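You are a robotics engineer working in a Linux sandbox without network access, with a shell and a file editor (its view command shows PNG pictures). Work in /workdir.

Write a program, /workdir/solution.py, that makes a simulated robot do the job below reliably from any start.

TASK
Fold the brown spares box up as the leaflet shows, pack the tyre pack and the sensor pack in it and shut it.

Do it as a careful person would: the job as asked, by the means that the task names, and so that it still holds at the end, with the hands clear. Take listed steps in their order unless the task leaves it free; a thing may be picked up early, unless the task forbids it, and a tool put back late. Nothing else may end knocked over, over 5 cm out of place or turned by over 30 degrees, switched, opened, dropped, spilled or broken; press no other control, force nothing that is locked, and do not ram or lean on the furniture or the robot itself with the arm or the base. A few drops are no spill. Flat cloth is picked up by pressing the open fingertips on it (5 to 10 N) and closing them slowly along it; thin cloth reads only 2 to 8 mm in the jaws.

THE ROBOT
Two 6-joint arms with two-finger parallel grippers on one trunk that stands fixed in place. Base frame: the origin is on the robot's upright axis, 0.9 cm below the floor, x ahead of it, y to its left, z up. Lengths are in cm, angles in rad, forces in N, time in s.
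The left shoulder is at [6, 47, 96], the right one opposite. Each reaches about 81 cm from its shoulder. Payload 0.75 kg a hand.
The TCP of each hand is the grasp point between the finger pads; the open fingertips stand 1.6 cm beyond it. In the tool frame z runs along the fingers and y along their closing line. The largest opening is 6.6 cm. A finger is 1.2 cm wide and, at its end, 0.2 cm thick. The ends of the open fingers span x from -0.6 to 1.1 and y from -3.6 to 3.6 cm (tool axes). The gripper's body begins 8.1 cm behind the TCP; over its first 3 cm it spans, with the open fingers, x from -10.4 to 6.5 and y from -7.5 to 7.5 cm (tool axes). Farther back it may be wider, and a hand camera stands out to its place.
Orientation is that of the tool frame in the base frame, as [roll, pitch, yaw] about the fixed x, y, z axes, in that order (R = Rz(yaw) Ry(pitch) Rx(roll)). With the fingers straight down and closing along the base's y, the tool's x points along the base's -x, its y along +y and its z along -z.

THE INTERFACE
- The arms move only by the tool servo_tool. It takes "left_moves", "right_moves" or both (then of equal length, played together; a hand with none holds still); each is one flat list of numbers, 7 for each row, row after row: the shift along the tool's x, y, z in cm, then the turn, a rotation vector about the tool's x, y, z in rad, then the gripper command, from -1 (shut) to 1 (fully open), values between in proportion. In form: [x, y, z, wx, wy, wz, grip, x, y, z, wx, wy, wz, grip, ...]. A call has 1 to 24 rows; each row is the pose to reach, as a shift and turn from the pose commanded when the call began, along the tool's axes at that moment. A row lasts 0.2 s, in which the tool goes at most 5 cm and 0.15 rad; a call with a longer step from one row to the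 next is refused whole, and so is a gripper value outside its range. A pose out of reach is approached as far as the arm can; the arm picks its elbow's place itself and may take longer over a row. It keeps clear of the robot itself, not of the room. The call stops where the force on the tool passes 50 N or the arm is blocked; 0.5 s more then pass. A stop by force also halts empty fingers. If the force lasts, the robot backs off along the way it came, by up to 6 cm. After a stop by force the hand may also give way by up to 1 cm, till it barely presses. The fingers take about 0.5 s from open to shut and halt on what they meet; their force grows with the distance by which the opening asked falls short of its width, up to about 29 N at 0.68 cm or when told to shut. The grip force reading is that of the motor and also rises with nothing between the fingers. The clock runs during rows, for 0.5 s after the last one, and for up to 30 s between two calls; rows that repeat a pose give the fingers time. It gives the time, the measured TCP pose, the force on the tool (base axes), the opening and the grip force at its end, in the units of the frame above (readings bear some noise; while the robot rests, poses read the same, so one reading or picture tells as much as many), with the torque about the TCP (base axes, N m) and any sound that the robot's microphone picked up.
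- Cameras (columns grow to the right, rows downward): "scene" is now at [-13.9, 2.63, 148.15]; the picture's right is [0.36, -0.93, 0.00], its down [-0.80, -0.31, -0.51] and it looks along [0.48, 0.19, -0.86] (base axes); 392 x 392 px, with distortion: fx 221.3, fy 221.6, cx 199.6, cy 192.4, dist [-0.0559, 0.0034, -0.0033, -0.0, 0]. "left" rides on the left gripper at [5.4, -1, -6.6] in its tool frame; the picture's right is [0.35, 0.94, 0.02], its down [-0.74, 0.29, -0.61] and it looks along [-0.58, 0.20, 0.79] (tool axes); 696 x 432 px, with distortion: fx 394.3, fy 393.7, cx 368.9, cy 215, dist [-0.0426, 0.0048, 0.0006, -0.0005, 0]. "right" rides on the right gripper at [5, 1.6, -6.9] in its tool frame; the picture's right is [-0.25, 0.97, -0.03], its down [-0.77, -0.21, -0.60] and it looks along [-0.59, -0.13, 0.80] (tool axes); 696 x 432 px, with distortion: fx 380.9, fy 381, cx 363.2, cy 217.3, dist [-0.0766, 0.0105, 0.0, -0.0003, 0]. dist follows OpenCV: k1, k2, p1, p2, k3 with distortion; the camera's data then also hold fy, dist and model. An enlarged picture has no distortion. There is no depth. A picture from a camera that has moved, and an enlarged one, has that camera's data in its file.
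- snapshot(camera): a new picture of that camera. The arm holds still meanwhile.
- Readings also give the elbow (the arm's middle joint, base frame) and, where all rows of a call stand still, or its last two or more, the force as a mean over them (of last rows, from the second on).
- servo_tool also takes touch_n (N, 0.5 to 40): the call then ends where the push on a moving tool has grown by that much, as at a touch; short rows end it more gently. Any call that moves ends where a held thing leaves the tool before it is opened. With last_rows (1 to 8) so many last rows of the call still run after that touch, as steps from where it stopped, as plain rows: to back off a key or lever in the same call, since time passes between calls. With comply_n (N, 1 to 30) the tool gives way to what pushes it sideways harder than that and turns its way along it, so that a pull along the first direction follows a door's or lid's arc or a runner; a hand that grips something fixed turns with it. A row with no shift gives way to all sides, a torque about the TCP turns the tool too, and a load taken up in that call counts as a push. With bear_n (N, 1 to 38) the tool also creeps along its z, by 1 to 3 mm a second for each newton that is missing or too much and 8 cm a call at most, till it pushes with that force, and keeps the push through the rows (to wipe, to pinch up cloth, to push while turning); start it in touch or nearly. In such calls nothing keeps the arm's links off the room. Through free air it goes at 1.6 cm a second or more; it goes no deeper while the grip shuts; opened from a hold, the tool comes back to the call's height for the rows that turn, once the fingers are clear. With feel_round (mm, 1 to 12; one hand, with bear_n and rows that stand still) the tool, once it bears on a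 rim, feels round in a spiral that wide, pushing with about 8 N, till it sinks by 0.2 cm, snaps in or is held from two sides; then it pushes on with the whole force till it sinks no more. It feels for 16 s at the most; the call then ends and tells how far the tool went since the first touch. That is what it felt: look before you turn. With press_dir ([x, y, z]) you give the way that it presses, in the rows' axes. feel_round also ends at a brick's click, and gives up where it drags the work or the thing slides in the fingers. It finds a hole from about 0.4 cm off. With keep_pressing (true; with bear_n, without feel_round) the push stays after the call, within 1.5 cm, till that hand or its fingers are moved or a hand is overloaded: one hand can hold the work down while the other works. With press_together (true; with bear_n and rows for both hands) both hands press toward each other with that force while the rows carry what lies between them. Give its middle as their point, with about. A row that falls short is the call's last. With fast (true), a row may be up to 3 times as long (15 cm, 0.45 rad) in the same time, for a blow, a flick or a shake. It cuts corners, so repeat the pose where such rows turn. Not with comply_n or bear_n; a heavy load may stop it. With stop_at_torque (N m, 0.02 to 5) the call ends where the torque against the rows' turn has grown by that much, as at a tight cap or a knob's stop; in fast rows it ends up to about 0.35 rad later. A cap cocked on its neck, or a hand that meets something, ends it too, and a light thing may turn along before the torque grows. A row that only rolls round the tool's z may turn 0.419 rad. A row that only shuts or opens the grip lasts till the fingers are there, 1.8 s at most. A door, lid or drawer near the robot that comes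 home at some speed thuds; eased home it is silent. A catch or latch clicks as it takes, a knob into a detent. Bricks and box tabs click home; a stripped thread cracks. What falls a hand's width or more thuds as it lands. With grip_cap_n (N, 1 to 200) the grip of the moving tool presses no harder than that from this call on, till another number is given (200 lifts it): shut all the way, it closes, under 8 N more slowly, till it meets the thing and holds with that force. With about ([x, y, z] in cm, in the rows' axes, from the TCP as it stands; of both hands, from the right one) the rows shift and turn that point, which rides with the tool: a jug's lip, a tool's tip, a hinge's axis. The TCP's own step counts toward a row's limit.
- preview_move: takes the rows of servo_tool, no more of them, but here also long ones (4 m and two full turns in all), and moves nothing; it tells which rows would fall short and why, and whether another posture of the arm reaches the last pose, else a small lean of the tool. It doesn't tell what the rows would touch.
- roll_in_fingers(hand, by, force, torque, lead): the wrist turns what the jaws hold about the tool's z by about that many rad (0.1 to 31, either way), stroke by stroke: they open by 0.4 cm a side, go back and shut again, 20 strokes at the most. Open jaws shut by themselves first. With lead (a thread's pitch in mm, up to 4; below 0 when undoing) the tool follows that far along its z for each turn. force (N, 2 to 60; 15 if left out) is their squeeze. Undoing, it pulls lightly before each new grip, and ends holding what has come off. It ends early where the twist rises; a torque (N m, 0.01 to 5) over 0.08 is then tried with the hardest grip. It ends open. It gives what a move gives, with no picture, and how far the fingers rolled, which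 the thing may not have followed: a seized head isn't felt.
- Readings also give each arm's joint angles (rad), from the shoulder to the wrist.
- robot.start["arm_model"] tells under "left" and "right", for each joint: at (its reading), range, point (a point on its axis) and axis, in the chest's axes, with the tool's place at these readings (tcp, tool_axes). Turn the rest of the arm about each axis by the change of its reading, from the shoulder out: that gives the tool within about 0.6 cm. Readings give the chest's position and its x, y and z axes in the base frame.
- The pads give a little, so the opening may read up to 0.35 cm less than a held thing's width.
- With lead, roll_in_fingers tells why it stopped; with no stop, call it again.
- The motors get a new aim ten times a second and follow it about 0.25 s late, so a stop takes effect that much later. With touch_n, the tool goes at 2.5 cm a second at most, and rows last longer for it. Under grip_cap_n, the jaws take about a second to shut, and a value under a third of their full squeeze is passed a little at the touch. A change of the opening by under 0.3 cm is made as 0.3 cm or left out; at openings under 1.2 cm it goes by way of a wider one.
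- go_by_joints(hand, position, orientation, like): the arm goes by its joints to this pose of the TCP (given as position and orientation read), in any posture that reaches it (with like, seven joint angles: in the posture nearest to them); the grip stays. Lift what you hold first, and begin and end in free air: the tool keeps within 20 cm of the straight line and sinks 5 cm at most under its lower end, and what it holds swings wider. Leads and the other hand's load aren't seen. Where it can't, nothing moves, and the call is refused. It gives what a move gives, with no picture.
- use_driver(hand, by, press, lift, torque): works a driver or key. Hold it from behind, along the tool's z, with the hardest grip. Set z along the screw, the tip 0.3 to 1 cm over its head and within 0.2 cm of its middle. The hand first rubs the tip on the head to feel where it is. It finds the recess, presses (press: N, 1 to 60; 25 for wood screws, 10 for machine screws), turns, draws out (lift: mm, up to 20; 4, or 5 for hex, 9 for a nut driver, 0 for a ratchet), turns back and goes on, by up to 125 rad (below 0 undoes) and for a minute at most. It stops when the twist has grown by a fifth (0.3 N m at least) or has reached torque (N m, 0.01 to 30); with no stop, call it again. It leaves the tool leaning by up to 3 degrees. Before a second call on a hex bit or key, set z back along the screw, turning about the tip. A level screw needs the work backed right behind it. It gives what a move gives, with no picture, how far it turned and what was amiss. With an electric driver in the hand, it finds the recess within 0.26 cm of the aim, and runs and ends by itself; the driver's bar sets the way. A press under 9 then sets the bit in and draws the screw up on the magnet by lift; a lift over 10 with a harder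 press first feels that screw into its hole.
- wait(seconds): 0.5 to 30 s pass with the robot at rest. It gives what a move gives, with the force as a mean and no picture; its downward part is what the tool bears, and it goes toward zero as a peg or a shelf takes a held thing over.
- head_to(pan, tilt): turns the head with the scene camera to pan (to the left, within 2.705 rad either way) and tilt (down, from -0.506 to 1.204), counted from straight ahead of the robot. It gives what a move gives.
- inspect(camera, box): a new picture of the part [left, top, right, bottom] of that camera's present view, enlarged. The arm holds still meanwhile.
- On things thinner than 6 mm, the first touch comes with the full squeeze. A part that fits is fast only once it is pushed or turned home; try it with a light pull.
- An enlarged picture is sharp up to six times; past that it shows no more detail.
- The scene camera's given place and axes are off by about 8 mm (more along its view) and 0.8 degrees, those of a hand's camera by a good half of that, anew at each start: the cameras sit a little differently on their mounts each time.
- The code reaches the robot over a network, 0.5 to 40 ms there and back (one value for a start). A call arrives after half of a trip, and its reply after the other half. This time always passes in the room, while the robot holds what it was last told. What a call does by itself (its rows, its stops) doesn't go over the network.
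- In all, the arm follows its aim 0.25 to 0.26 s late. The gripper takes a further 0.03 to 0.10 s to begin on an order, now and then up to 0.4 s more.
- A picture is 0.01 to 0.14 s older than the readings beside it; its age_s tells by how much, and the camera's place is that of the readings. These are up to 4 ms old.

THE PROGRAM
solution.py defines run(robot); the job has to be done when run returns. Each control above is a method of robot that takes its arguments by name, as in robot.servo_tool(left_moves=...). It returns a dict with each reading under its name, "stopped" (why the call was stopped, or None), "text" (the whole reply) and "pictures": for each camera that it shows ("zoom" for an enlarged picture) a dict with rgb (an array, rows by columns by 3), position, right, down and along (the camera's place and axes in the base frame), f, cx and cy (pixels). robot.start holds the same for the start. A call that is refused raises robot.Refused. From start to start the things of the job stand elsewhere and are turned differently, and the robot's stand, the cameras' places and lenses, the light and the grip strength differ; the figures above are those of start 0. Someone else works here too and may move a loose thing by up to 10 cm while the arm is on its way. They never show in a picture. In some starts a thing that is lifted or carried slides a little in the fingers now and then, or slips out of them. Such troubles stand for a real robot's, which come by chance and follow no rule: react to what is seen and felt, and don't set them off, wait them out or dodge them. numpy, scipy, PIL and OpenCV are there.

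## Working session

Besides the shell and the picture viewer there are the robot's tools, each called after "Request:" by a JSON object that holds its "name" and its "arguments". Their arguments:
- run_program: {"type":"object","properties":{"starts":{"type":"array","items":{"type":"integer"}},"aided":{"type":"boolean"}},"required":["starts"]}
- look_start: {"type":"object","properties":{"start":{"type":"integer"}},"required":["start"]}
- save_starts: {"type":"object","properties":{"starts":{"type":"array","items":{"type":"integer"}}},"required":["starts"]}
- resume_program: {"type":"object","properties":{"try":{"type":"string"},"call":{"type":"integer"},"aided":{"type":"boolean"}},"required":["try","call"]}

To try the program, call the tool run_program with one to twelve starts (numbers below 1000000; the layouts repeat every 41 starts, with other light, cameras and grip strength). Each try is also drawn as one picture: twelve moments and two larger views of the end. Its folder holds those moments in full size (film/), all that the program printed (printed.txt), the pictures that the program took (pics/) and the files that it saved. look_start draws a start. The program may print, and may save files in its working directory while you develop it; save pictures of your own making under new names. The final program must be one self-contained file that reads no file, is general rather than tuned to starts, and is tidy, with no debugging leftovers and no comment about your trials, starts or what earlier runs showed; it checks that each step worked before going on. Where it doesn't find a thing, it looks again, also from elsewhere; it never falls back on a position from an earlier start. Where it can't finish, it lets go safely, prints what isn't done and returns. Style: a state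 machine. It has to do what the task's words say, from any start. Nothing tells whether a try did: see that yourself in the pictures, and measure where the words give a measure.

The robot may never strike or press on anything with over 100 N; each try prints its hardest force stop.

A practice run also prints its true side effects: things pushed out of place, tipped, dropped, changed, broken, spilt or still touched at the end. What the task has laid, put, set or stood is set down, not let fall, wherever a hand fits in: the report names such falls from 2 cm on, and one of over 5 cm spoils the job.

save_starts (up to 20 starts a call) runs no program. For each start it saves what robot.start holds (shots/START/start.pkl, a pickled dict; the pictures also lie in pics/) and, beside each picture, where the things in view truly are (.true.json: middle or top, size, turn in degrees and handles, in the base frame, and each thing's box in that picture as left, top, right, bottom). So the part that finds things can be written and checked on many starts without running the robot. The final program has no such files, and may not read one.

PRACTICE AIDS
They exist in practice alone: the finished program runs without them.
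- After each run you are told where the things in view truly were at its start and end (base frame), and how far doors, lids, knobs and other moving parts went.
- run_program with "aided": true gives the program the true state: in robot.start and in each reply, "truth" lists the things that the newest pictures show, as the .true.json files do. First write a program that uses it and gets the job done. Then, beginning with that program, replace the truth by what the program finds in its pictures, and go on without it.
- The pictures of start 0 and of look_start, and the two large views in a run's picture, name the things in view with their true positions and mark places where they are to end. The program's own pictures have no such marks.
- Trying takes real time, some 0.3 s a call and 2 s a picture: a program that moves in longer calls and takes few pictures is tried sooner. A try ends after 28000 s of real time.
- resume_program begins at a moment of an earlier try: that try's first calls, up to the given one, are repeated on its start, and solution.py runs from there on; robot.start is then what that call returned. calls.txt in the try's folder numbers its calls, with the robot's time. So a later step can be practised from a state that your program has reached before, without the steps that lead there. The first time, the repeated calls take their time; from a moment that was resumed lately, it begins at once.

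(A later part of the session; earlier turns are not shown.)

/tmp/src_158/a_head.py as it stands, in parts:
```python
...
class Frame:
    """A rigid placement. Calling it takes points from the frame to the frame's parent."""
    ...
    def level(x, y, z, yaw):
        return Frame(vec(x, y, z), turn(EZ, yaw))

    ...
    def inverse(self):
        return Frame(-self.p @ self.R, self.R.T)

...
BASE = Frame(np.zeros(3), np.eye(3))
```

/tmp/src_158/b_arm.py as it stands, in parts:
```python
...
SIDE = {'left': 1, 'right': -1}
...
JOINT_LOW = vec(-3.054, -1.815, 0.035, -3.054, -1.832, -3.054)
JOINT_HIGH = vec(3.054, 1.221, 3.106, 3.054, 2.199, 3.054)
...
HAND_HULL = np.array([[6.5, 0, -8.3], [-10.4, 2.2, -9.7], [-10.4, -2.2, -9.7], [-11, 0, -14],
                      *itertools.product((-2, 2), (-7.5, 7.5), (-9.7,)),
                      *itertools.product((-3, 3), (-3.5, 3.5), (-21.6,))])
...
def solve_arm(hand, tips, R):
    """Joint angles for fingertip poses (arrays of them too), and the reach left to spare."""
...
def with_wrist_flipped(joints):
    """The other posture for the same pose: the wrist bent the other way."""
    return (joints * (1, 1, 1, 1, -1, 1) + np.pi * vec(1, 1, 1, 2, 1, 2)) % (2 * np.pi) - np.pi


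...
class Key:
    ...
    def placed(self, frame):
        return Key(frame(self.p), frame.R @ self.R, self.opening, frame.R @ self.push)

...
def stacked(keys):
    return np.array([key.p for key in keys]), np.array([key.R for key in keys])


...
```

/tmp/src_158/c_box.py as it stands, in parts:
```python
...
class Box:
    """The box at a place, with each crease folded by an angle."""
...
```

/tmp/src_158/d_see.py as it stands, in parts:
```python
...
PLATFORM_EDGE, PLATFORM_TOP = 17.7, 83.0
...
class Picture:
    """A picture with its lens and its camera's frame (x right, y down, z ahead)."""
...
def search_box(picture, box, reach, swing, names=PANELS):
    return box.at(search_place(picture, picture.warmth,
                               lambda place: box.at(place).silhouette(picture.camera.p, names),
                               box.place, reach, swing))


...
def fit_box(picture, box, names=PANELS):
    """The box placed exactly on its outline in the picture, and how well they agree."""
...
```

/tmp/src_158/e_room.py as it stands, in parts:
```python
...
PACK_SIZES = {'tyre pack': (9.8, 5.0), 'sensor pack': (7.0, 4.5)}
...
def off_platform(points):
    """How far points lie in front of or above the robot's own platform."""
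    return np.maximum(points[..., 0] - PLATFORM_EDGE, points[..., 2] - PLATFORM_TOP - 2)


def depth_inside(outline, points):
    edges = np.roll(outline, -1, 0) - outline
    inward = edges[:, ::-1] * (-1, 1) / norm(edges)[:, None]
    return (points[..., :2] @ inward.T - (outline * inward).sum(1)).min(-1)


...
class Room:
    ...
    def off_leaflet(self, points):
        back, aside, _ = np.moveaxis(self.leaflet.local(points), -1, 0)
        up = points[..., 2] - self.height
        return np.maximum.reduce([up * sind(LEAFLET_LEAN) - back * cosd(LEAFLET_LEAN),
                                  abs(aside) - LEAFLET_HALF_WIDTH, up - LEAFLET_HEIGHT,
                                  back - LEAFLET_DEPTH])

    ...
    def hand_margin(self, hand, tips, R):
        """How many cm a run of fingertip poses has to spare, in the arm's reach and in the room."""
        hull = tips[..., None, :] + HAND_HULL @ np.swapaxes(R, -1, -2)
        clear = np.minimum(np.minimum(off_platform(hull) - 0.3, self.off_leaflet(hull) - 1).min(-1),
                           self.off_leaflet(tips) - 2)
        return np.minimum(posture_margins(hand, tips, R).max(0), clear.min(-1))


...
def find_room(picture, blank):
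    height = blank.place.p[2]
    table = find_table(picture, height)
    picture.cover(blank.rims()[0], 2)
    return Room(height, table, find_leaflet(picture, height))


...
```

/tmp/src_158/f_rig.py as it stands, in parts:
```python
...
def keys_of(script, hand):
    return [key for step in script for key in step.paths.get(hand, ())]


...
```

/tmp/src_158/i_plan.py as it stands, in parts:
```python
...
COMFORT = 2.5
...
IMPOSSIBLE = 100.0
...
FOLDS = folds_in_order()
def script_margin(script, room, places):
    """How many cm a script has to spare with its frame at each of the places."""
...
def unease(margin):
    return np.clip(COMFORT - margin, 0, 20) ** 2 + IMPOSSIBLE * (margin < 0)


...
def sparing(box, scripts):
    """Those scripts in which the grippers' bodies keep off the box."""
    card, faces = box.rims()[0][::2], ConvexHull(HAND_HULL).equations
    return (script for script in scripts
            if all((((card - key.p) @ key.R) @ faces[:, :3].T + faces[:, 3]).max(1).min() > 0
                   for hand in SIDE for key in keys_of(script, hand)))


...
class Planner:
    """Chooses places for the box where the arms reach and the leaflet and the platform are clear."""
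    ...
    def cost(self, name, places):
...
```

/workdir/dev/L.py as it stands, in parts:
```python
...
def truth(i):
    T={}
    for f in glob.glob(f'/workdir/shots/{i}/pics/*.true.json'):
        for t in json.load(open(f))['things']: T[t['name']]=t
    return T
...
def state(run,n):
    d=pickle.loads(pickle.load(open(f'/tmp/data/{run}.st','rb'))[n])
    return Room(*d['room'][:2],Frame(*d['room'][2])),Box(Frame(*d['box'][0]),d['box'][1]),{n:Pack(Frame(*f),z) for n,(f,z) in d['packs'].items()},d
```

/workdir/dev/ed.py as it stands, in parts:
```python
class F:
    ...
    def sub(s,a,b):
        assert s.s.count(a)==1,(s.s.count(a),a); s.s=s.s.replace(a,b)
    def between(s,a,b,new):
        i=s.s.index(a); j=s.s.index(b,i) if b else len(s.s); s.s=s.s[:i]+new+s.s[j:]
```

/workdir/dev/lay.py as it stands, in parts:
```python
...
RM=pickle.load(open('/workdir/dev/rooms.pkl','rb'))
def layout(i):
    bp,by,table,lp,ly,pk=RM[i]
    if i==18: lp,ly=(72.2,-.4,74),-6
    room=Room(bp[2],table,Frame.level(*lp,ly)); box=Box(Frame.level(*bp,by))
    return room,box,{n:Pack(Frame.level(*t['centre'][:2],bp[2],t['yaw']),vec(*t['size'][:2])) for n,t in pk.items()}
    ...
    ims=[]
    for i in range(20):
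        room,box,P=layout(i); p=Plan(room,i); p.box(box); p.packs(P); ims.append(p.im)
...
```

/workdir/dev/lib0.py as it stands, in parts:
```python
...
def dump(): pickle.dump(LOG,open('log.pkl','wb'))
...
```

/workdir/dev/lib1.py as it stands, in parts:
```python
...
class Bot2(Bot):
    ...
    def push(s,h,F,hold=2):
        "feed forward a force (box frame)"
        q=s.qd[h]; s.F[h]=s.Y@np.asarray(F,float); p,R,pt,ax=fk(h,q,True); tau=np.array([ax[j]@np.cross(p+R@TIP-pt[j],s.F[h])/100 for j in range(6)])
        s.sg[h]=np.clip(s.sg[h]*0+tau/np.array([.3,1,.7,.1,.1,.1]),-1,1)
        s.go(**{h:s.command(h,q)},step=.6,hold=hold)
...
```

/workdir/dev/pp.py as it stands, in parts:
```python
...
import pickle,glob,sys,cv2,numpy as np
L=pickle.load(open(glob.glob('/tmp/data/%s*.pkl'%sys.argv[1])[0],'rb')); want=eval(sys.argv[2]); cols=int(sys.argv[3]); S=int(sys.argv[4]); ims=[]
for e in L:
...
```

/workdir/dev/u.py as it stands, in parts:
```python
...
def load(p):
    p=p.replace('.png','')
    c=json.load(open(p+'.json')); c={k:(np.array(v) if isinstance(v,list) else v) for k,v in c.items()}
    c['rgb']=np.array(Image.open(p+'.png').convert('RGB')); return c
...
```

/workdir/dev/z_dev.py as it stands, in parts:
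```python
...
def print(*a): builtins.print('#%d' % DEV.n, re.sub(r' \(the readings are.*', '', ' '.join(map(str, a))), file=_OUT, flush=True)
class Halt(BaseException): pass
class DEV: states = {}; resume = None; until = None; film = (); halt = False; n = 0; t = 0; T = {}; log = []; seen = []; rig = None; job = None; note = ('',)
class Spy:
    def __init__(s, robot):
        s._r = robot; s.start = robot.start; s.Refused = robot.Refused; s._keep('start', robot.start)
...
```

```bash
cd /workdir && ls runs | tr '\n' ' ' | tail -c 3500; echo; ls /tmp/data/*.st | tr '\n' ' ' | sed 's#/tmp/data/##g' | tail -c 2500; cat dev/u.py; cat src/g_calib.py; grep -n PLATFORM src/*.py | head -4
```

```text
002_start0 003_start18 004_start18 005_start18 006_start18 007_start18 008_start18 009_start18 010_start18 011_start18 012_start18 013_start18 014_start18 015_start18 016_start18 017_start18 018_start18 019_start18 020_start18 021_start18 022_start18 023_start18 024_start18 025_start18 026_start18 027_start18 028_start18 029_start18 030_start18 031_start18 032_start18 033_start18 034_start18 035_start18 036_start18 037_start18 038_start18 039_start18 040_start18 041_start18 042_start18 043_start18 044_start18 045_start18 046_start18 047_start18 048_start18 049_start18 050_start18 051_start18 052_start18 053_start18 054_start18 055_start18 056_start18 056_start2 057_start18 058_start18 059_start18 059_start2 060_start18 061_start18 062_start18 063_start18 064_start18 065_start18 066_start18 067_start18 068_start0 068_start1 068_start2 068_start3 068_start4 068_start5 069_start1 070_start5 071_start1 072_start1 073_start1 074_start1 075_start5 076_start1 077_start1 078_start1 079_start1 080_start0 080_start2 080_start3 080_start4 080_start5 080_start6 082_start41 082_start43 082_start46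 082_start48 082_start49 082_start51 082_start52 082_start53 082_start55 082_start56 082_start57 082_start60 083_start5 084_start5 085_start6 086_start6 087_start6 088_start6 089_start6 090_start6 091_start6 092_start0 092_start1 092_start10 092_start11 092_start13 092_start2 092_start3 092_start4 092_start53 092_start7 092_start8 092_start9 093_start10 094_start9 095_start9 096_start9 097_start9 098_start9 099_start9 100_start10 101_start10 102_start1 103_start1 104_start0 104_start1 104_start10 104_start12 104_start13 104_start14 104_start15 104_start16 104_start18 104_start2 104_start5 104_start9 105_start0 106_start0 106_start10 106_start12 106_start17 106_start18 106_start19 106_start44 106_start48 106_start49 106_start5 106_start53 106_start6 107_start6 108_start6 109_start10 110_start10 111_start20 111_start21 111_start22 111_start23 111_start24 111_start25 111_start26 111_start27 112_start10 112_start22 112_start23 113_start10 113_start22 113_start23 114_start10 114_start22 114_start23 115_start10 115_start22 115_start23 115_start25 116_start54 116_start56 116_start58 116_start60 116_start63 116_start64 116_start66 116_start83 116_start85 116_start87 117_start54 117_start64 117_start66 117_start83 118_start54 118_start64 119_start64 120_start64 121_start64 122_start54 122_start60 122_start64 122_start66 122_start83 123_start60 124_start54 125_start60 126_start60 127_start60 128_start54 129_start100 129_start88 129_start89 129_start90 129_start91 129_start92 129_start93 129_start94 129_start96 129_start98 130_start92 131_start89 132_start92 133_start89 134_start92 135_start89 136_start89 137_start89 138_start89 139_start89 140_start89 141_start89 142_start89 143_start89 144_start104 144_start105 144_start123 144_start128 144_start131 144_start133 144_start135 144_start89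 145_start123 146_start123 147_start123 148_start123 149_start123 150_start123 151_start123 152_start131 153_start131 154_start131 155_start131 156_start165 156_start166 156_start167 156_start168 156_start177 156_start179 156_start181 156_start183 156_start184 156_start185 157_start170 157_start171 157_start173 157_start175 157_start178 157_start188 157_start189 157_start190 157_start191 157_start218 158_start28 158_start29 158_start30 158_start31 158_start32 158_start33 158_start34 158_start35 158_start36 158_start37 159_start28 159_start29 
 076_start1.st 077_start1.st 078_start1.st 079_start1.st 080_start0.st 080_start2.st 080_start3.st 080_start4.st 080_start5.st 080_start6.st 083_start5.st 084_start5.st 085_start6.st 086_start6.st 088_start6.st 089_start6.st 090_start6.st 091_start6.st 092_start0.st 092_start1.st 092_start10.st 092_start11.st 092_start13.st 092_start2.st 092_start3.st 092_start4.st 092_start53.st 092_start7.st 092_start8.st 092_start9.st 093_start10.st 094_start9.st 095_start9.st 096_start9.st 097_start9.st 098_start9.st 099_start9.st 100_start10.st 101_start10.st 102_start1.st 103_start1.st 104_start0.st 104_start1.st 104_start10.st 104_start12.st 104_start13.st 104_start14.st 104_start15.st 104_start16.st 104_start18.st 104_start2.st 104_start5.st 104_start9.st 105_start0.st 106_start0.st 106_start10.st 106_start12.st 106_start17.st 106_start18.st 106_start19.st 106_start44.st 106_start48.st 106_start49.st 106_start5.st 106_start53.st 106_start6.st 107_start6.st 108_start6.st 109_start10.st 110_start10.st 112_start10.st 112_start22.st 112_start23.st 113_start10.st 113_start22.st 113_start23.st 114_start10.st 114_start22.st 114_start23.st 115_start10.st 115_start22.st 115_start23.st 115_start25.st 117_start54.st 117_start64.st 117_start66.st 117_start83.st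 118_start54.st 118_start64.st 119_start64.st 120_start64.st 121_start64.st 122_start54.st 122_start60.st 122_start64.st 122_start66.st 122_start83.st 123_start60.st 124_start54.st 126_start60.st 127_start60.st 128_start54.st 129_start100.st 129_start88.st 129_start89.st 129_start90.st 129_start91.st 129_start92.st 129_start93.st 129_start94.st 129_start96.st 129_start98.st 130_start92.st 131_start89.st 132_start92.st 133_start89.st 134_start92.st 135_start89.st 136_start89.st 137_start89.st 138_start89.st 139_start89.st 140_start89.st 141_start89.st 142_start89.st 143_start89.st 144_start104.st 144_start105.st 144_start123.st 144_start128.st 144_start131.st 144_start133.st 144_start135.st 144_start89.st 145_start123.st 146_start123.st 147_start123.st 148_start123.st 149_start123.st 150_start123.st 151_start123.st 152_start131.st 153_start131.st 154_start131.st 155_start131.st 156_start165.st 156_start166.st 156_start167.st 156_start168.st 156_start177.st 156_start179.st 156_start181.st 156_start183.st 156_start184.st 156_start185.st 157_start170.st 157_start171.st 157_start173.st 157_start175.st 157_start178.st 157_start188.st 157_start189.st 157_start190.st 157_start191.st 157_start218.st 159_start28.st 159_start29.st import json, numpy as np, cv2
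from PIL import Image
def load(p):
    p=p.replace('.png','')
    c=json.load(open(p+'.json')); c={k:(np.array(v) if isinstance(v,list) else v) for k,v in c.items()}
    c['rgb']=np.array(Image.open(p+'.png').convert('RGB')); return c
def proj(c,P):
    P=np.asarray(P,float); d=P-c['position']
    x=d@c['right']; y=d@c['down']; z=d@c['along']; x=x/z; y=y/z
    if 'dist' in c:
        k1,k2,p1,p2,k3=c['dist']; r2=x*x+y*y; f=1+k1*r2+k2*r2*r2+k3*r2**3
        x,y=x*f+2*p1*x*y+p2*(r2+2*x*x), y*f+p1*(r2+2*y*y)+2*p2*x*y
    return np.stack([c['f']*x+c['cx'],c.get('fy',c['f'])*y+c['cy']],-1)
def topview(c,x0,x1,y0,y1,z,s,o=(0,0),yaw=0):
    X,Y=np.meshgrid(np.arange(x1,x0,-1/s),np.arange(y1,y0,-1/s),indexing='ij')
    cs,sn=np.cos(yaw),np.sin(yaw)
    P=np.stack([o[0]+cs*X-sn*Y,o[1]+sn*X+cs*Y,np.full_like(X,z)],-1)
    uv=proj(c,P).astype(np.float32)
    return cv2.remap(c['rgb'],uv[...,0],uv[...,1],cv2.INTER_CUBIC)
def sheet(ims,cols,path,size=None):
    ims=[Image.fromarray(i) if isinstance(i,np.ndarray) else (Image.open(i).convert('RGB') if isinstance(i,str) else i) for i in ims]
    if size: ims=[i.resize((int(i.width*size/i.height),size),Image.LANCZOS) for i in ims]
    w=max(i.width for i in ims);h=max(i.height for i in ims)
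    W=Image.new('RGB',(w*cols,h*((len(ims)+cols-1)//cols)))
    for k,i in enumerate(ims): W.paste(i,(w*(k%cols),h*(k//cols)))
    W.save(path)
# ---------------------------------------------------------------- calibration on the flat blank

VIEWS_PER_HAND = 10
ERROR_SPREAD = vec(1.5, 1.5, 1.5, 3, 3, 3, 0.4, 0.4, 0.6, 0.5, 0.5, 0.5)
POSE_SCATTER = vec(0.04, 0.04, 0.04, 0.1, 0.1, 0.1)


@dataclass
class Sighting:
    """A hand's camera as the blank shows it to stand, in the box frame, at the read joints."""
    hand: str
    joints: np.ndarray
    mount: Frame
    camera: Frame
    weight: np.ndarray


def viewpoints(hand, mount, place, room):
    """Safe poses that show the blank and tell the most about the arm's errors, as a short tour."""
    options = []
    for along, aside, tilt, roll, distance in itertools.product(
            (-14, -7, 0, 10, 22), (-35, -15, 0, 35), (5, 28, 50, 65), range(-150, 151, 50), (21, 28)):
        target = place(vec(0, along, 0))
        R = attitude(bearing(target - shoulder(hand)) + aside, tilt) @ turn(EZ, roll)
        gaze = R @ mount.R[:, 2]
        eye = target - distance * gaze
        key = Key(eye + R @ (FINGERTIP - mount.p), R)
        hull = np.r_[key.p + HAND_HULL @ R.T, [key.p]]
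        if (gaze[2] < -0.62 and hull[:, 2].min() > room.height + 8 and key.p[0] > 24
                and room.off_leaflet(hull).min() > 6 and room.hand_margin(hand, *stacked([key])) > 2
                and posture_margins(hand, *stacked([key]))[0] > 2.5):
            joints = solve_arm(hand, key.p, R)[0]
            _, points, axes = links(hand, joints)
            by_joint = np.r_[np.radians(np.cross(axes, eye - points)).T, axes.T]
            effect = np.c_[by_joint, np.kron(np.eye(2), R @ mount.R), np.eye(6)[:, [0, 1, 2, 5]]]
            options.append((key, joints, effect / POSE_SCATTER[:, None]))
    if len(options) < VIEWS_PER_HAND:
        raise Trouble(f'the {hand} hand cannot look at the blank')
    known, chosen = np.diag(np.r_[ERROR_SPREAD, 3, 3, 3, 3] ** -2.0), []
    for _ in range(VIEWS_PER_HAND):
        gains = np.linalg.slogdet([known + effect.T @ effect for *_, effect in options])[1]
        chosen.append(options.pop(gains.argmax()))
        known = known + chosen[-1][2].T @ chosen[-1][2]
    return [key for key, joints, _ in sorted(chosen, key=lambda option: option[1][5])]


def sight_blank(rig, hand, box):
    picture, mount = rig.look_from(hand)
    information = locate_camera(picture, box)
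    rig.card_colours[hand] = card_colour(picture, box)
    spread = 4 * np.linalg.inv(information) + np.diag(POSE_SCATTER ** 2)
    return Sighting(hand, rig.arms[hand].read_joints, mount, box.place.inverse() @ picture.camera,
                    np.linalg.cholesky(np.linalg.inv(spread)).T)


def adjust(sightings, place):
    """The arms' errors and the blank's place that explain the sightings, and each one's misfit."""
    def unpack(values):
        return (dict(zip(SIDE, values[4:].reshape(2, 12))),
                place.nudged(vec(*values[:3], 0, 0, values[3])))

    def misses(values):
        errors, blank = unpack(values)
        return np.array([s.weight @ (blank @ s.camera).change_to(
            (links(s.hand, s.joints + np.radians(errors[s.hand][:6]))[0] @ s.mount)
            .nudged(errors[s.hand][6:])) for s in sightings])

    spread = np.r_[5, 5, 5, 5, ERROR_SPREAD, ERROR_SPREAD]
    fit = least_squares(lambda values: np.r_[misses(values).ravel(), values / spread], np.zeros(28))
    return *unpack(fit.x), np.sqrt((misses(fit.x) ** 2).mean(1))


def calibrate_arms(rig, box):
    """Finds the errors of the arms' joints and cameras, and gives the blank's true place."""
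    sightings = []
    for hand in SIDE:
        rig.play([Fly(hand, parked(hand)), move(hand, parked(hand).opened(FULL_OPENING))])
        for key in viewpoints(hand, rig.look_from(hand)[1], box.place, rig.room):
            try:
                rig.fly(hand, key)
                rig.call('wait', seconds=0.5)
                sightings.append(sight_blank(rig, hand, box))
            except Trouble as trouble:
                print(f'one view is left out: {trouble}')
        rig.park()
    while min(sum(s.hand == hand for s in sightings) for hand in SIDE) >= 6:
        errors, place, misfits = adjust(sightings, box.place)
        if misfits.max() < 2.5:
            for hand, arm in rig.arms.items():
                arm.zero_errors, arm.camera_error = np.radians(errors[hand][:6]), errors[hand][6:]
            return box.at(place)
        del sightings[misfits.argmax()]
    raise Trouble('the views of the blank disagree')


src/d_see.py:3:PLATFORM_EDGE, PLATFORM_TOP = 17.7, 83.0
src/d_see.py:59:        part = (PLATFORM_TOP - points[..., 2]) / max(eye[2] - points[..., 2].max(), 1)
src/d_see.py:60:        behind = points[..., 0] + np.minimum(part * (eye[0] - points[..., 0]), 0) < PLATFORM_EDGE + 1
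src/e_room.py:17:    return np.maximum(points[..., 0] - PLATFORM_EDGE, points[..., 2] - PLATFORM_TOP - 2)
```

```bash
cd /workdir && cat > /tmp/t2.py <<'E'
import sys; sys.path.insert(0,'/workdir/dev')
from lay import *
def one(i):
    d=glob.glob(f'/workdir/runs/{111 if i<28 else 158}_start{i}')[0]
    f=sorted(glob.glob(d+'/pics/0*_scene.png'))[1]; T=truth(i); t=T['brown spares box']
    box=Box(Frame.level(*t['centre'][:2],t['foot_top_z'][0],t['yaw']))
    pic=Picture(load(f)); b=search_box(pic,box,4,4); b=fit_box(pic,b)[0]
    pic.camera=box.place@b.place.inverse()@pic.camera
    room=find_room(pic,box)
    return i,(box.place.p,box.place.yaw,room.table,room.leaflet.p,room.leaflet.yaw,{n:T[n] for n in PACK_SIZES if n in T}),T.get('spares box leaflet')
from multiprocessing import Pool
print(type(RM))
with Pool(2) as p: R=p.map(one,range(20,38))
RM2=dict(enumerate(RM)) if isinstance(RM,list) else dict(RM)
for i,r,l in R:
    RM2[i]=r; print(i,r[0],r[1],r[3],round(r[4]),list(r[5]),l and (l['centre'],l['yaw']+90,l['size']))
pickle.dump(RM2,open('/workdir/dev/rooms.pkl','wb'))
E
cp dev/rooms.pkl /tmp/rooms20.pkl; python3 /tmp/t2.py; sed -i 's/for i in range(20):/for i in range(18,38):/' dev/lay.py; python3 dev/lay.py
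```

```text
<class 'dict'>
20 [46.8  6.4 74.6] 14.999999999999998 [63.  28.8 74.6] 6 ['tyre pack', 'sensor pack'] None
21 [34.5 15.  74.5] 8.0 [65.8  5.6 74.5] 16 ['tyre pack', 'sensor pack'] None
22 [41.   8.4 74.8] -46.0 [64.2  1.6 74.8] -28 ['tyre pack', 'sensor pack'] None
23 [43.7 10.6 74.9] 45.0 [61.  19.2 74.9] 26 ['tyre pack', 'sensor pack'] None
24 [43.7 13.  74.4] 6.000000000000001 [66.2  6.4 74.4] 2 ['tyre pack', 'sensor pack'] None
25 [32.5  6.8 74.6] 24.000000000000004 [55.  16.8 74.6] 6 ['tyre pack', 'sensor pack'] ([64.8, 17.9, 87.9], 5.0, [42.0, 19.3, 26.5])
26 [40.1 15.1 74.8] -13.0 [65.4  4.  74.8] -8 ['tyre pack', 'sensor pack'] None
27 [32.3 16.2 73.8] -5.0 [59.  24.  73.8] -2 ['tyre pack', 'sensor pack'] None
28 [29.6  6.2 73.5] 24.000000000000004 [48.6 10.4 73.5] 4 ['tyre pack', 'sensor pack'] ([57.8, 10.7, 86.7], 2.0, [42.0, 19.3, 26.5])
29 [35.  19.4 74.2] 40.0 [43.4 48.  74.2] 48 ['tyre pack', 'sensor pack'] ([49.4, 55.4, 87.5], 48.0, [42.0, 19.3, 26.5])
30 [45.3 14.8 74.6] 18.0 [67.8 21.6 74.6] 2 ['tyre pack', 'sensor pack'] None
31 [46.2 11.2 74. ] -4.0 [67.8 10.8 74. ] -12 ['tyre pack', 'sensor pack'] None
32 [35.  13.2 74.3] -17.000000000000004 [61.   8.  74.3] -18 ['tyre pack', 'sensor pack'] None
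33 [30.8  6.4 74.3] -22.0 [60.2 26.8 74.3] -20 ['tyre pack', 'sensor pack'] None
34 [39.8  9.  74.8] -2.0 [59.  29.6 74.8] 18 ['tyre pack', 'sensor pack'] None
35 [44.1  7.8 74.1] 2.0 [65.8 14.  74.1] -4 ['tyre pack', 'sensor pack'] None
36 [39.1  8.9 74.4] -21.0 [70.2  1.6 74.4] -6 ['tyre pack', 'sensor pack'] None
37 [39.6 13.9 73.3] -14.0 [67.8  6.  73.3] 0 ['tyre pack', 'sensor pack'] None
```

View /tmp/a.png

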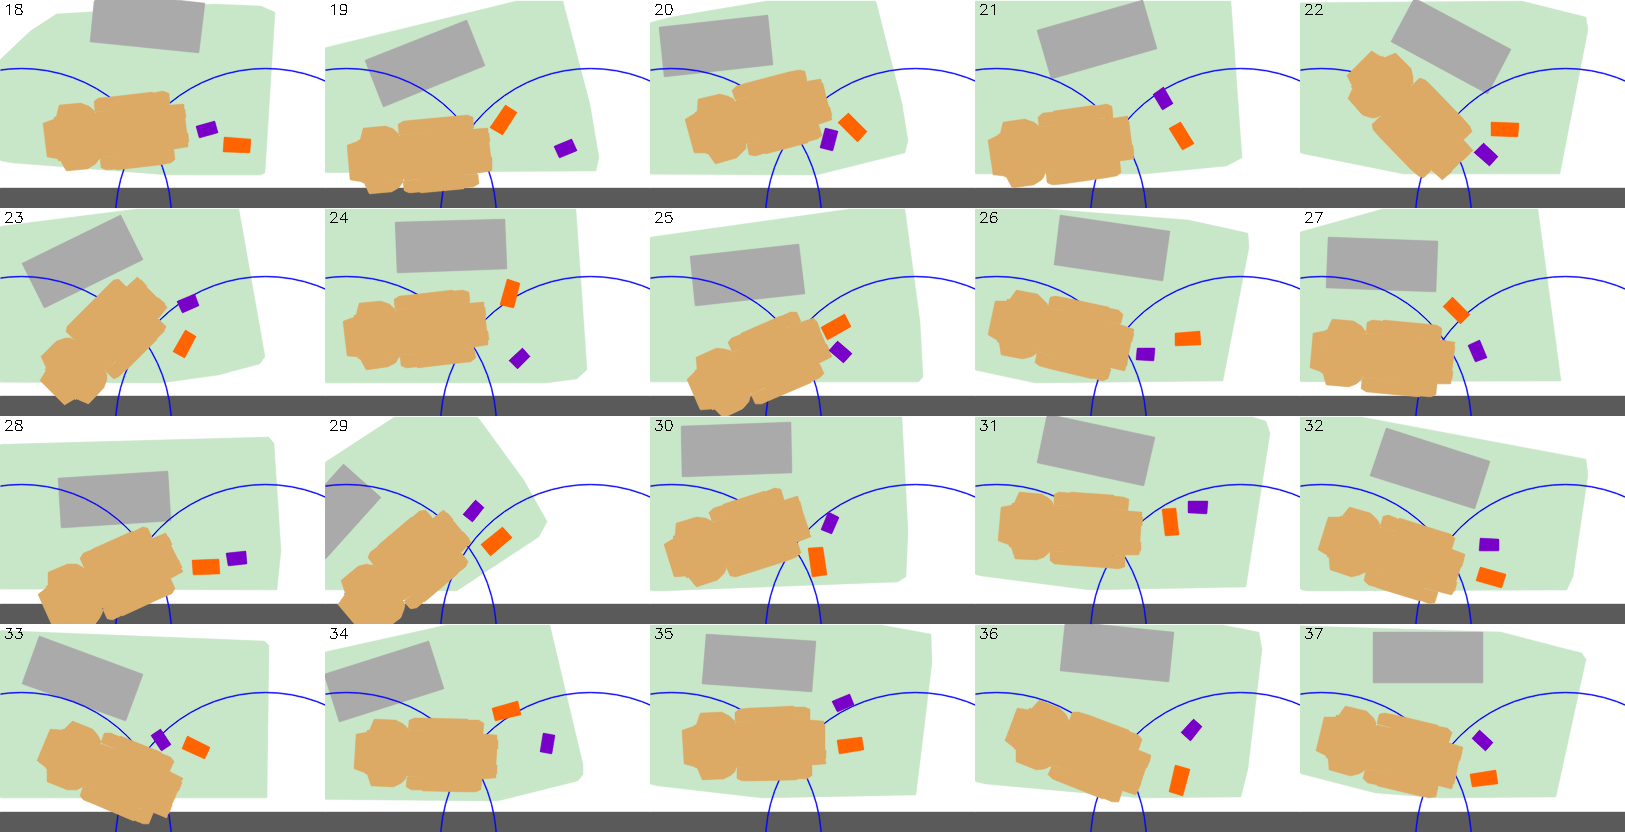

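```bash
cd /workdir && cat > dev/why.py <<'E'
import sys; sys.path.insert(0,'/workdir/dev')
from lay import *
def why(script,room,place,lim=2):
    o={}
    for h in SIDE:
        K=[k.placed(place) for k in keys_of(script,h)]
        if not K: continue
        t,R=stacked(K); hull=t[:,None]+HAND_HULL@np.swapaxes(R,-1,-2); j,sp=solve_arm(h,t,R)
        c=dict(plat=(off_platform(hull)-.3).min(1),leaf=np.minimum(room.off_leaflet(hull).min(1)-1,room.off_leaflet(t)-2),reach=sp-.6,elbow=25*(2.7-j[:,2]),wrist=15*(j[:,4]-.1))
        L=[25*(np.minimum(q-JOINT_LOW,JOINT_HIGH-q)-.08) for q in (j,with_wrist_flipped(j))]; L=max(L,key=np.min); c['lim%d'%L.min(0).argmin()]=L.min(1)
        for n,v in c.items():
            if v.min()<lim: o['%s.%s@%d/%d'%(h[0],n,v.argmin(),len(K))]=round(float(v.min()),1)
    return o
def fits(pl,name,place):
    card=place(pl.shapes[name]); r=place(np.array(list(itertools.product((-8, 8), (-14, 28), (0,)))))
    d=dict(cleaf=pl.room.off_leaflet(card).min()-1,cplat=2*(card[:,0].min()-PLATFORM_EDGE)-1,table=depth_inside(pl.room.table,r).min()+3)
    return {k:round(float(v),1) for k,v in d.items() if v<2}
def explain(pl,name,place):
    m=[script_margin(s,pl.room,[place])[0] for s in pl.scripts[name]]; k=int(np.argmax(m))
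    return '%-15s at %.1f %.0f %.0f #%d %s %s'%(name,*place.p[:2],place.yaw,k,why(pl.scripts[name][k],pl.room,place),fits(pl,name,place))
E
cat > /tmp/t3.py <<'E'
import sys; sys.path.insert(0,'/workdir/dev')
from why import *
def one(i):
    room,box,P=layout(i); t=time.time(); pl=Planner(room); t=time.time()-t
    W=[Frame.level(x,y,room.height,a) for x,y,a in itertools.product(np.arange(30,52,1.25),np.arange(-30,15,2),np.arange(-36,43,6))]
    o=['== %d %.1fs'%(i,t)]
    for n in FOLDS:
        c=pl.costs[n]
        if c.min()>3.5:
            w=pl.cost(n,W); o.append('%.1f n%d %s\n      wide %.1f n%d %s'%(c.min(),(c<100).sum(),explain(pl,n,pl.places[c.argmin()]),w.min(),(w<100).sum(),explain(pl,n,W[w.argmin()])))
    return '\n'.join(o)
from multiprocessing import Pool
with Pool(2) as p:
    for s in p.imap(one,range(38)):
        if '\n' in s: print(s.replace("'",''))
E
python3 /tmp/t3.py
```

```text
== 14 6.8s
5.5 n14 near side lift  at 40.0 -16 6 #6 {} {cleaf: 0.6}
      wide 0.9 n198 near side lift  at 43.8 -26 6 #0 {} {}
== 28 6.2s
7.3 n4 far side lift   at 32.5 8 0 #3 {r.leaf@2/6: 1.1} {cleaf: 0.7, cplat: 0.8}
      wide 3.2 n17 far side lift   at 38.8 -30 18 #0 {l.leaf@18/33: 1.6} {cleaf: 2.0, cplat: 1.3, table: 1.8}
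114.0 n0 near side lift  at 37.5 -16 0 #5 {l.plat@18/33: 1.7, r.plat@1/6: 0.8} {cleaf: -0.6}
      wide 5.9 n10 near side lift  at 38.8 -30 6 #7 {l.plat@18/33: 1.0, r.plat@1/6: 1.5, r.elbow@0/6: 1.7} {cleaf: 1.5}
8.4 n7 near wing       at 33.8 -16 -6 #4 {l.plat@2/31: 0.4} {cleaf: 0.9}
      wide 4.7 n42 near wing       at 32.5 -30 -12 #4 {} {cleaf: 0.8, table: 1.2}
== 29 6.2s
6.3 n13 far side lift   at 46.2 -8 0 #9 {} {table: 1.0}
      wide 6.5 n17 far side lift   at 46.2 -8 0 #9 {} {table: 1.0}
```

```bash
cd /workdir && cat > /tmp/t4.py <<'E'
import sys; sys.path.insert(0,'/workdir/dev')
from why import *
print(layout(29)[0].table.tolist())
room,box,P,d=state('159_start29',1184); pl=Planner(room)
for q in ((44,0,0),(43,0,12),(42,2,24),(46,-4,12)):
    place=Frame.level(*q[:2],room.height,q[2])
    for n in FOLDS:
        if pl.cost(n,[place])[0]>5: print(explain(pl,n,place).replace("'",''))
    print()
E
python3 /tmp/t4.py; python3 - <<'E'
from PIL import Image
a=Image.open('/workdir/runs/158_start29/pics/006_scene.png').crop((40,90,330,290)).resize((1160,800),Image.LANCZOS); a.save('/tmp/a.png')
E
```

```text
[[49.5, -30.0], [65.5, -21.0], [89.5, -3.5], [89.5, 28.5], [47.0, 94.0], [24.0, 94.5], [23.0, 4.5], [44.0, -27.0]]
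lid             at 44.0 0 0 #1 {r.reach@0/27: 1.3, r.lim1@2/27: -1.6} {}
far side lift   at 44.0 0 0 #8 {l.leaf@20/33: -3.1, r.reach@0/6: 0.5, r.lim1@2/6: -1.6} {}
near side lift  at 44.0 0 0 #0 {l.leaf@32/33: -0.1, l.elbow@18/33: 0.8, r.wrist@2/6: 1.6} {}
far side        at 44.0 0 0 #10 {r.lim1@2/31: 1.0} {}
front wall lift at 44.0 0 0 #0 {l.leaf@32/33: -0.1} {}
front           at 44.0 0 0 #0 {r.reach@37/48: -2.8, r.lim1@37/48: -5.7} {}
far wing lift   at 44.0 0 0 #0 {l.leaf@3/24: -4.0} {}
near wing       at 44.0 0 0 #0 {r.reach@5/34: -6.7, r.lim1@5/34: -6.9} {}
far wing        at 44.0 0 0 #1 {r.reach@5/34: 0.3, r.lim1@5/34: -3.5} {}
back wall lift  at 44.0 0 0 #0 {l.leaf@3/26: -2.1, l.reach@13/26: 0.8} {}
back wall       at 44.0 0 0 #0 {l.leaf@2/11: -0.3} {}
shut            at 44.0 0 0 #0 {r.reach@5/20: -0.3} {}

lid             at 43.0 0 12 #1 {r.reach@0/27: 1.5, r.lim1@2/27: -1.2} {}
far side lift   at 43.0 0 12 #3 {l.leaf@18/33: -2.7, r.reach@2/6: 0.0, r.lim1@2/6: -4.4} {}
near side lift  at 43.0 0 12 #6 {l.plat@18/33: 1.8, l.elbow@18/33: -4.4} {}
front           at 43.0 0 12 #0 {r.reach@37/48: -1.8, r.lim1@37/48: -5.7} {}
near wing lift  at 43.0 0 12 #0 {l.plat@3/24: 0.6, l.elbow@0/24: -1.9} {}
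near wing       at 43.0 0 12 #0 {l.plat@2/31: 0.3, r.reach@5/34: -5.5, r.lim1@5/34: -6.9} {}
far wing        at 43.0 0 12 #1 {r.lim1@5/34: -0.1} {}
shut            at 43.0 0 12 #0 {r.reach@5/20: -0.1} {}

lid             at 42.0 2 24 #1 {r.reach@0/27: 0.2, r.lim1@2/27: -3.8} {}
far side lift   at 42.0 2 24 #2 {l.leaf@18/33: 0.9, l.elbow@32/33: -3.6, r.reach@0/6: -6.7, r.lim1@2/6: -6.9} {}
near side lift  at 42.0 2 24 #6 {l.plat@18/33: -1.6, l.elbow@17/33: -6.9, l.lim2@17/33: 1.2} {cplat: -2.8}
far front ear   at 42.0 2 24 #5 {l.wrist@1/6: -0.3, r.reach@3/27: 0.3, r.lim1@3/27: -3.4} {}
front wall lift at 42.0 2 24 #1 {l.plat@32/33: 0.2, l.elbow@0/33: -3.5} {}
front           at 42.0 2 24 #0 {r.reach@37/48: -2.4, r.lim1@35/48: -5.7} {}
roll            at 42.0 2 24 #1 {l.wrist@0/6: 0.0, r.reach@26/61: 1.7, r.lim1@26/61: 1.4} {}
near wing lift  at 42.0 2 24 #0 {l.plat@3/24: -4.3, l.elbow@0/24: -8.9, l.lim2@0/24: -0.8, r.reach@0/10: 1.9} {}
near wing       at 42.0 2 24 #2 {l.plat@2/31: -3.8, l.wrist@1/31: 0.1, r.reach@5/34: -5.9, r.lim1@5/34: -6.9} {}
back wall lift  at 42.0 2 24 #0 {l.plat@3/26: 0.6, l.elbow@0/26: -3.5, r.reach@0/6: 0.5, r.lim1@2/6: -0.1} {}
back wall       at 42.0 2 24 #0 {l.plat@2/11: 1.2, l.elbow@2/11: -3.3, r.reach@0/10: 1.9} {}
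shut            at 42.0 2 24 #0 {l.elbow@1/15: -0.9, r.reach@5/20: -1.5, r.lim1@6/20: -0.9} {}

lid             at 46.0 -4 12 #1 {r.lim1@2/27: 0.1} {}
far side lift   at 46.0 -4 12 #0 {l.leaf@18/33: -1.8, r.reach@0/6: -5.9, r.lim1@2/6: -6.9} {}
near side lift  at 46.0 -4 12 #6 {l.elbow@18/33: -0.5} {}
far side        at 46.0 -4 12 #11 {l.lim1@2/31: 0.8} {}
front           at 46.0 -4 12 #0 {r.reach@37/48: -0.5, r.lim1@37/48: -4.4} {}
near wing       at 46.0 -4 12 #0 {r.reach@5/34: -4.2, r.lim1@5/34: -6.9} {}
```

View /tmp/a.png

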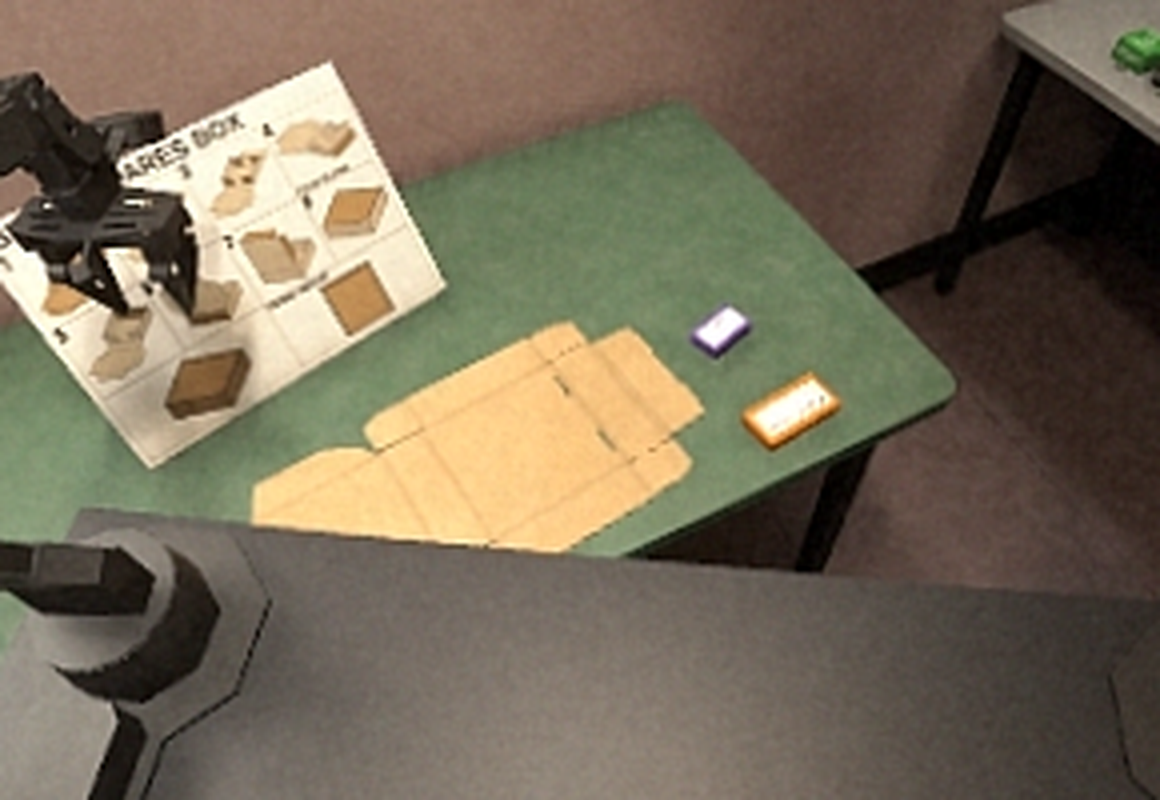

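```bash
cd /workdir && cat dev/ed.py && cat > /tmp/e1.py <<'E'
import sys; sys.path.insert(0,'dev'); from ed import F
with F('i') as f:
    f.sub('''    """How many cm a script has to spare with its frame at each of the places."""
    origins, turns = stacked(places)
''','''    """How many cm a script has to spare at each of the places; it may press only over the table."""
    turns = stacked(places)[1]
''')
    f.sub('''            margin = np.minimum(margin, room.hand_margin(
                hand, origins[:, None] + tips @ np.swapaxes(turns, 1, 2), turns[:, None] @ R))
    return margin
''','''            margin = np.minimum(margin, room.hand_margin(hand, at_each(places, tips), turns[:, None] @ R))
        pressed = [key.p for key in keys_of(script, hand) if key.push[2] <= -2]
        if pressed:
            margin = np.minimum(margin, 2 * depth_inside(room.table, at_each(places, pressed)).min(1) - 1)
    return margin
''')
    f.sub('''def script_margin(''','''def at_each(places, points):
    origins, turns = stacked(places)
    return origins[:, None] + np.array(points) @ np.swapaxes(turns, 1, 2)


def script_margin(''')
    f.between('''def unease(margin):''','''def sparing(''','''def unease(margin, slack=0.0):
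    """What so small a margin costs. With slack, that much of the safety distances may be used up."""
    return np.clip(COMFORT - margin, 0, 20) ** 2 + IMPOSSIBLE * (margin < -slack)


def script_costs(scripts, room, places, slack):
    return np.array([unease(script_margin(script, room, places), slack) + 0.25 * rank
                     for rank, script in enumerate(scripts)])


def best_script(scripts, room, slack=0.0):
    """The script that suits the room best, or None if none can be done."""
    scripts = list(scripts)
    costs = script_costs(scripts, room, [BASE], slack)
    return scripts[costs.argmin()] if costs.min(initial=IMPOSSIBLE) < IMPOSSIBLE else None


''')
E
python3 /tmp/e1.py; sed -n 48,110p src/i_plan.py
```

```text
class F:
    def __init__(s,n):
        import glob; s.p=(glob.glob(f'/workdir/src/{n}_*.py') or [f'/workdir/dev/{n}'])[0]; s.s=open(s.p).read()
    def __enter__(s): return s
    def __exit__(s,t,*a):
        if t is None: open(s.p,'w').write(s.s)
    def sub(s,a,b):
        assert s.s.count(a)==1,(s.s.count(a),a); s.s=s.s.replace(a,b)
    def between(s,a,b,new):
        i=s.s.index(a); j=s.s.index(b,i) if b else len(s.s); s.s=s.s[:i]+new+s.s[j:]

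FOLDS = folds_in_order()


def at_each(places, points):
    origins, turns = stacked(places)
    return origins[:, None] + np.array(points) @ np.swapaxes(turns, 1, 2)


def script_margin(script, room, places):
    """How many cm a script has to spare at each of the places; it may press only over the table."""
    turns = stacked(places)[1]
    margin = np.full(len(places), np.inf)
    for hand in SIDE:
        keys = {tuple(np.round(np.r_[key.p / (0.7, 2, 2), 6 * key.R[:, 2]])): key
                for key in keys_of(script, hand)}
        if keys:
            tips, R = stacked(keys.values())
            margin = np.minimum(margin, room.hand_margin(hand, at_each(places, tips), turns[:, None] @ R))
        pressed = [key.p for key in keys_of(script, hand) if key.push[2] <= -2]
        if pressed:
            margin = np.minimum(margin, 2 * depth_inside(room.table, at_each(places, pressed)).min(1) - 1)
    return margin


def short_of(needed, distance):
    return np.maximum(needed - distance, 0)


def unease(margin, slack=0.0):
    """What so small a margin costs. With slack, that much of the safety distances may be used up."""
    return np.clip(COMFORT - margin, 0, 20) ** 2 + IMPOSSIBLE * (margin < -slack)


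def script_costs(scripts, room, places, slack):
    return np.array([unease(script_margin(script, room, places), slack) + 0.25 * rank
                     for rank, script in enumerate(scripts)])


def best_script(scripts, room, slack=0.0):
    """The script that suits the room best, or None if none can be done."""
    scripts = list(scripts)
    costs = script_costs(scripts, room, [BASE], slack)
    return scripts[costs.argmin()] if costs.min(initial=IMPOSSIBLE) < IMPOSSIBLE else None


def sparing(box, scripts):
    """Those scripts in which the grippers' bodies keep off the box."""
    card, faces = box.rims()[0][::2], ConvexHull(HAND_HULL).equations
    return (script for script in scripts
            if all((((card - key.p) @ key.R) @ faces[:, :3].T + faces[:, 3]).max(1).min() > 0
                   for hand in SIDE for key in keys_of(script, hand)))


def table_used(box, script):
    """Points in the box frame where the card or the hands come low enough to meet a pack."""
    hands = [key.p + np.r_[HAND_HULL, np.outer((0.5, -0.5), key.opening * EY)] @ key.R.T
             for hand in SIDE for key in keys_of(script, hand)]
    points = np.concatenate([box.rims()[0], *hands])
    return points[points[:, 2] < PACK_HEIGHT + 1]


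class Planner:
```

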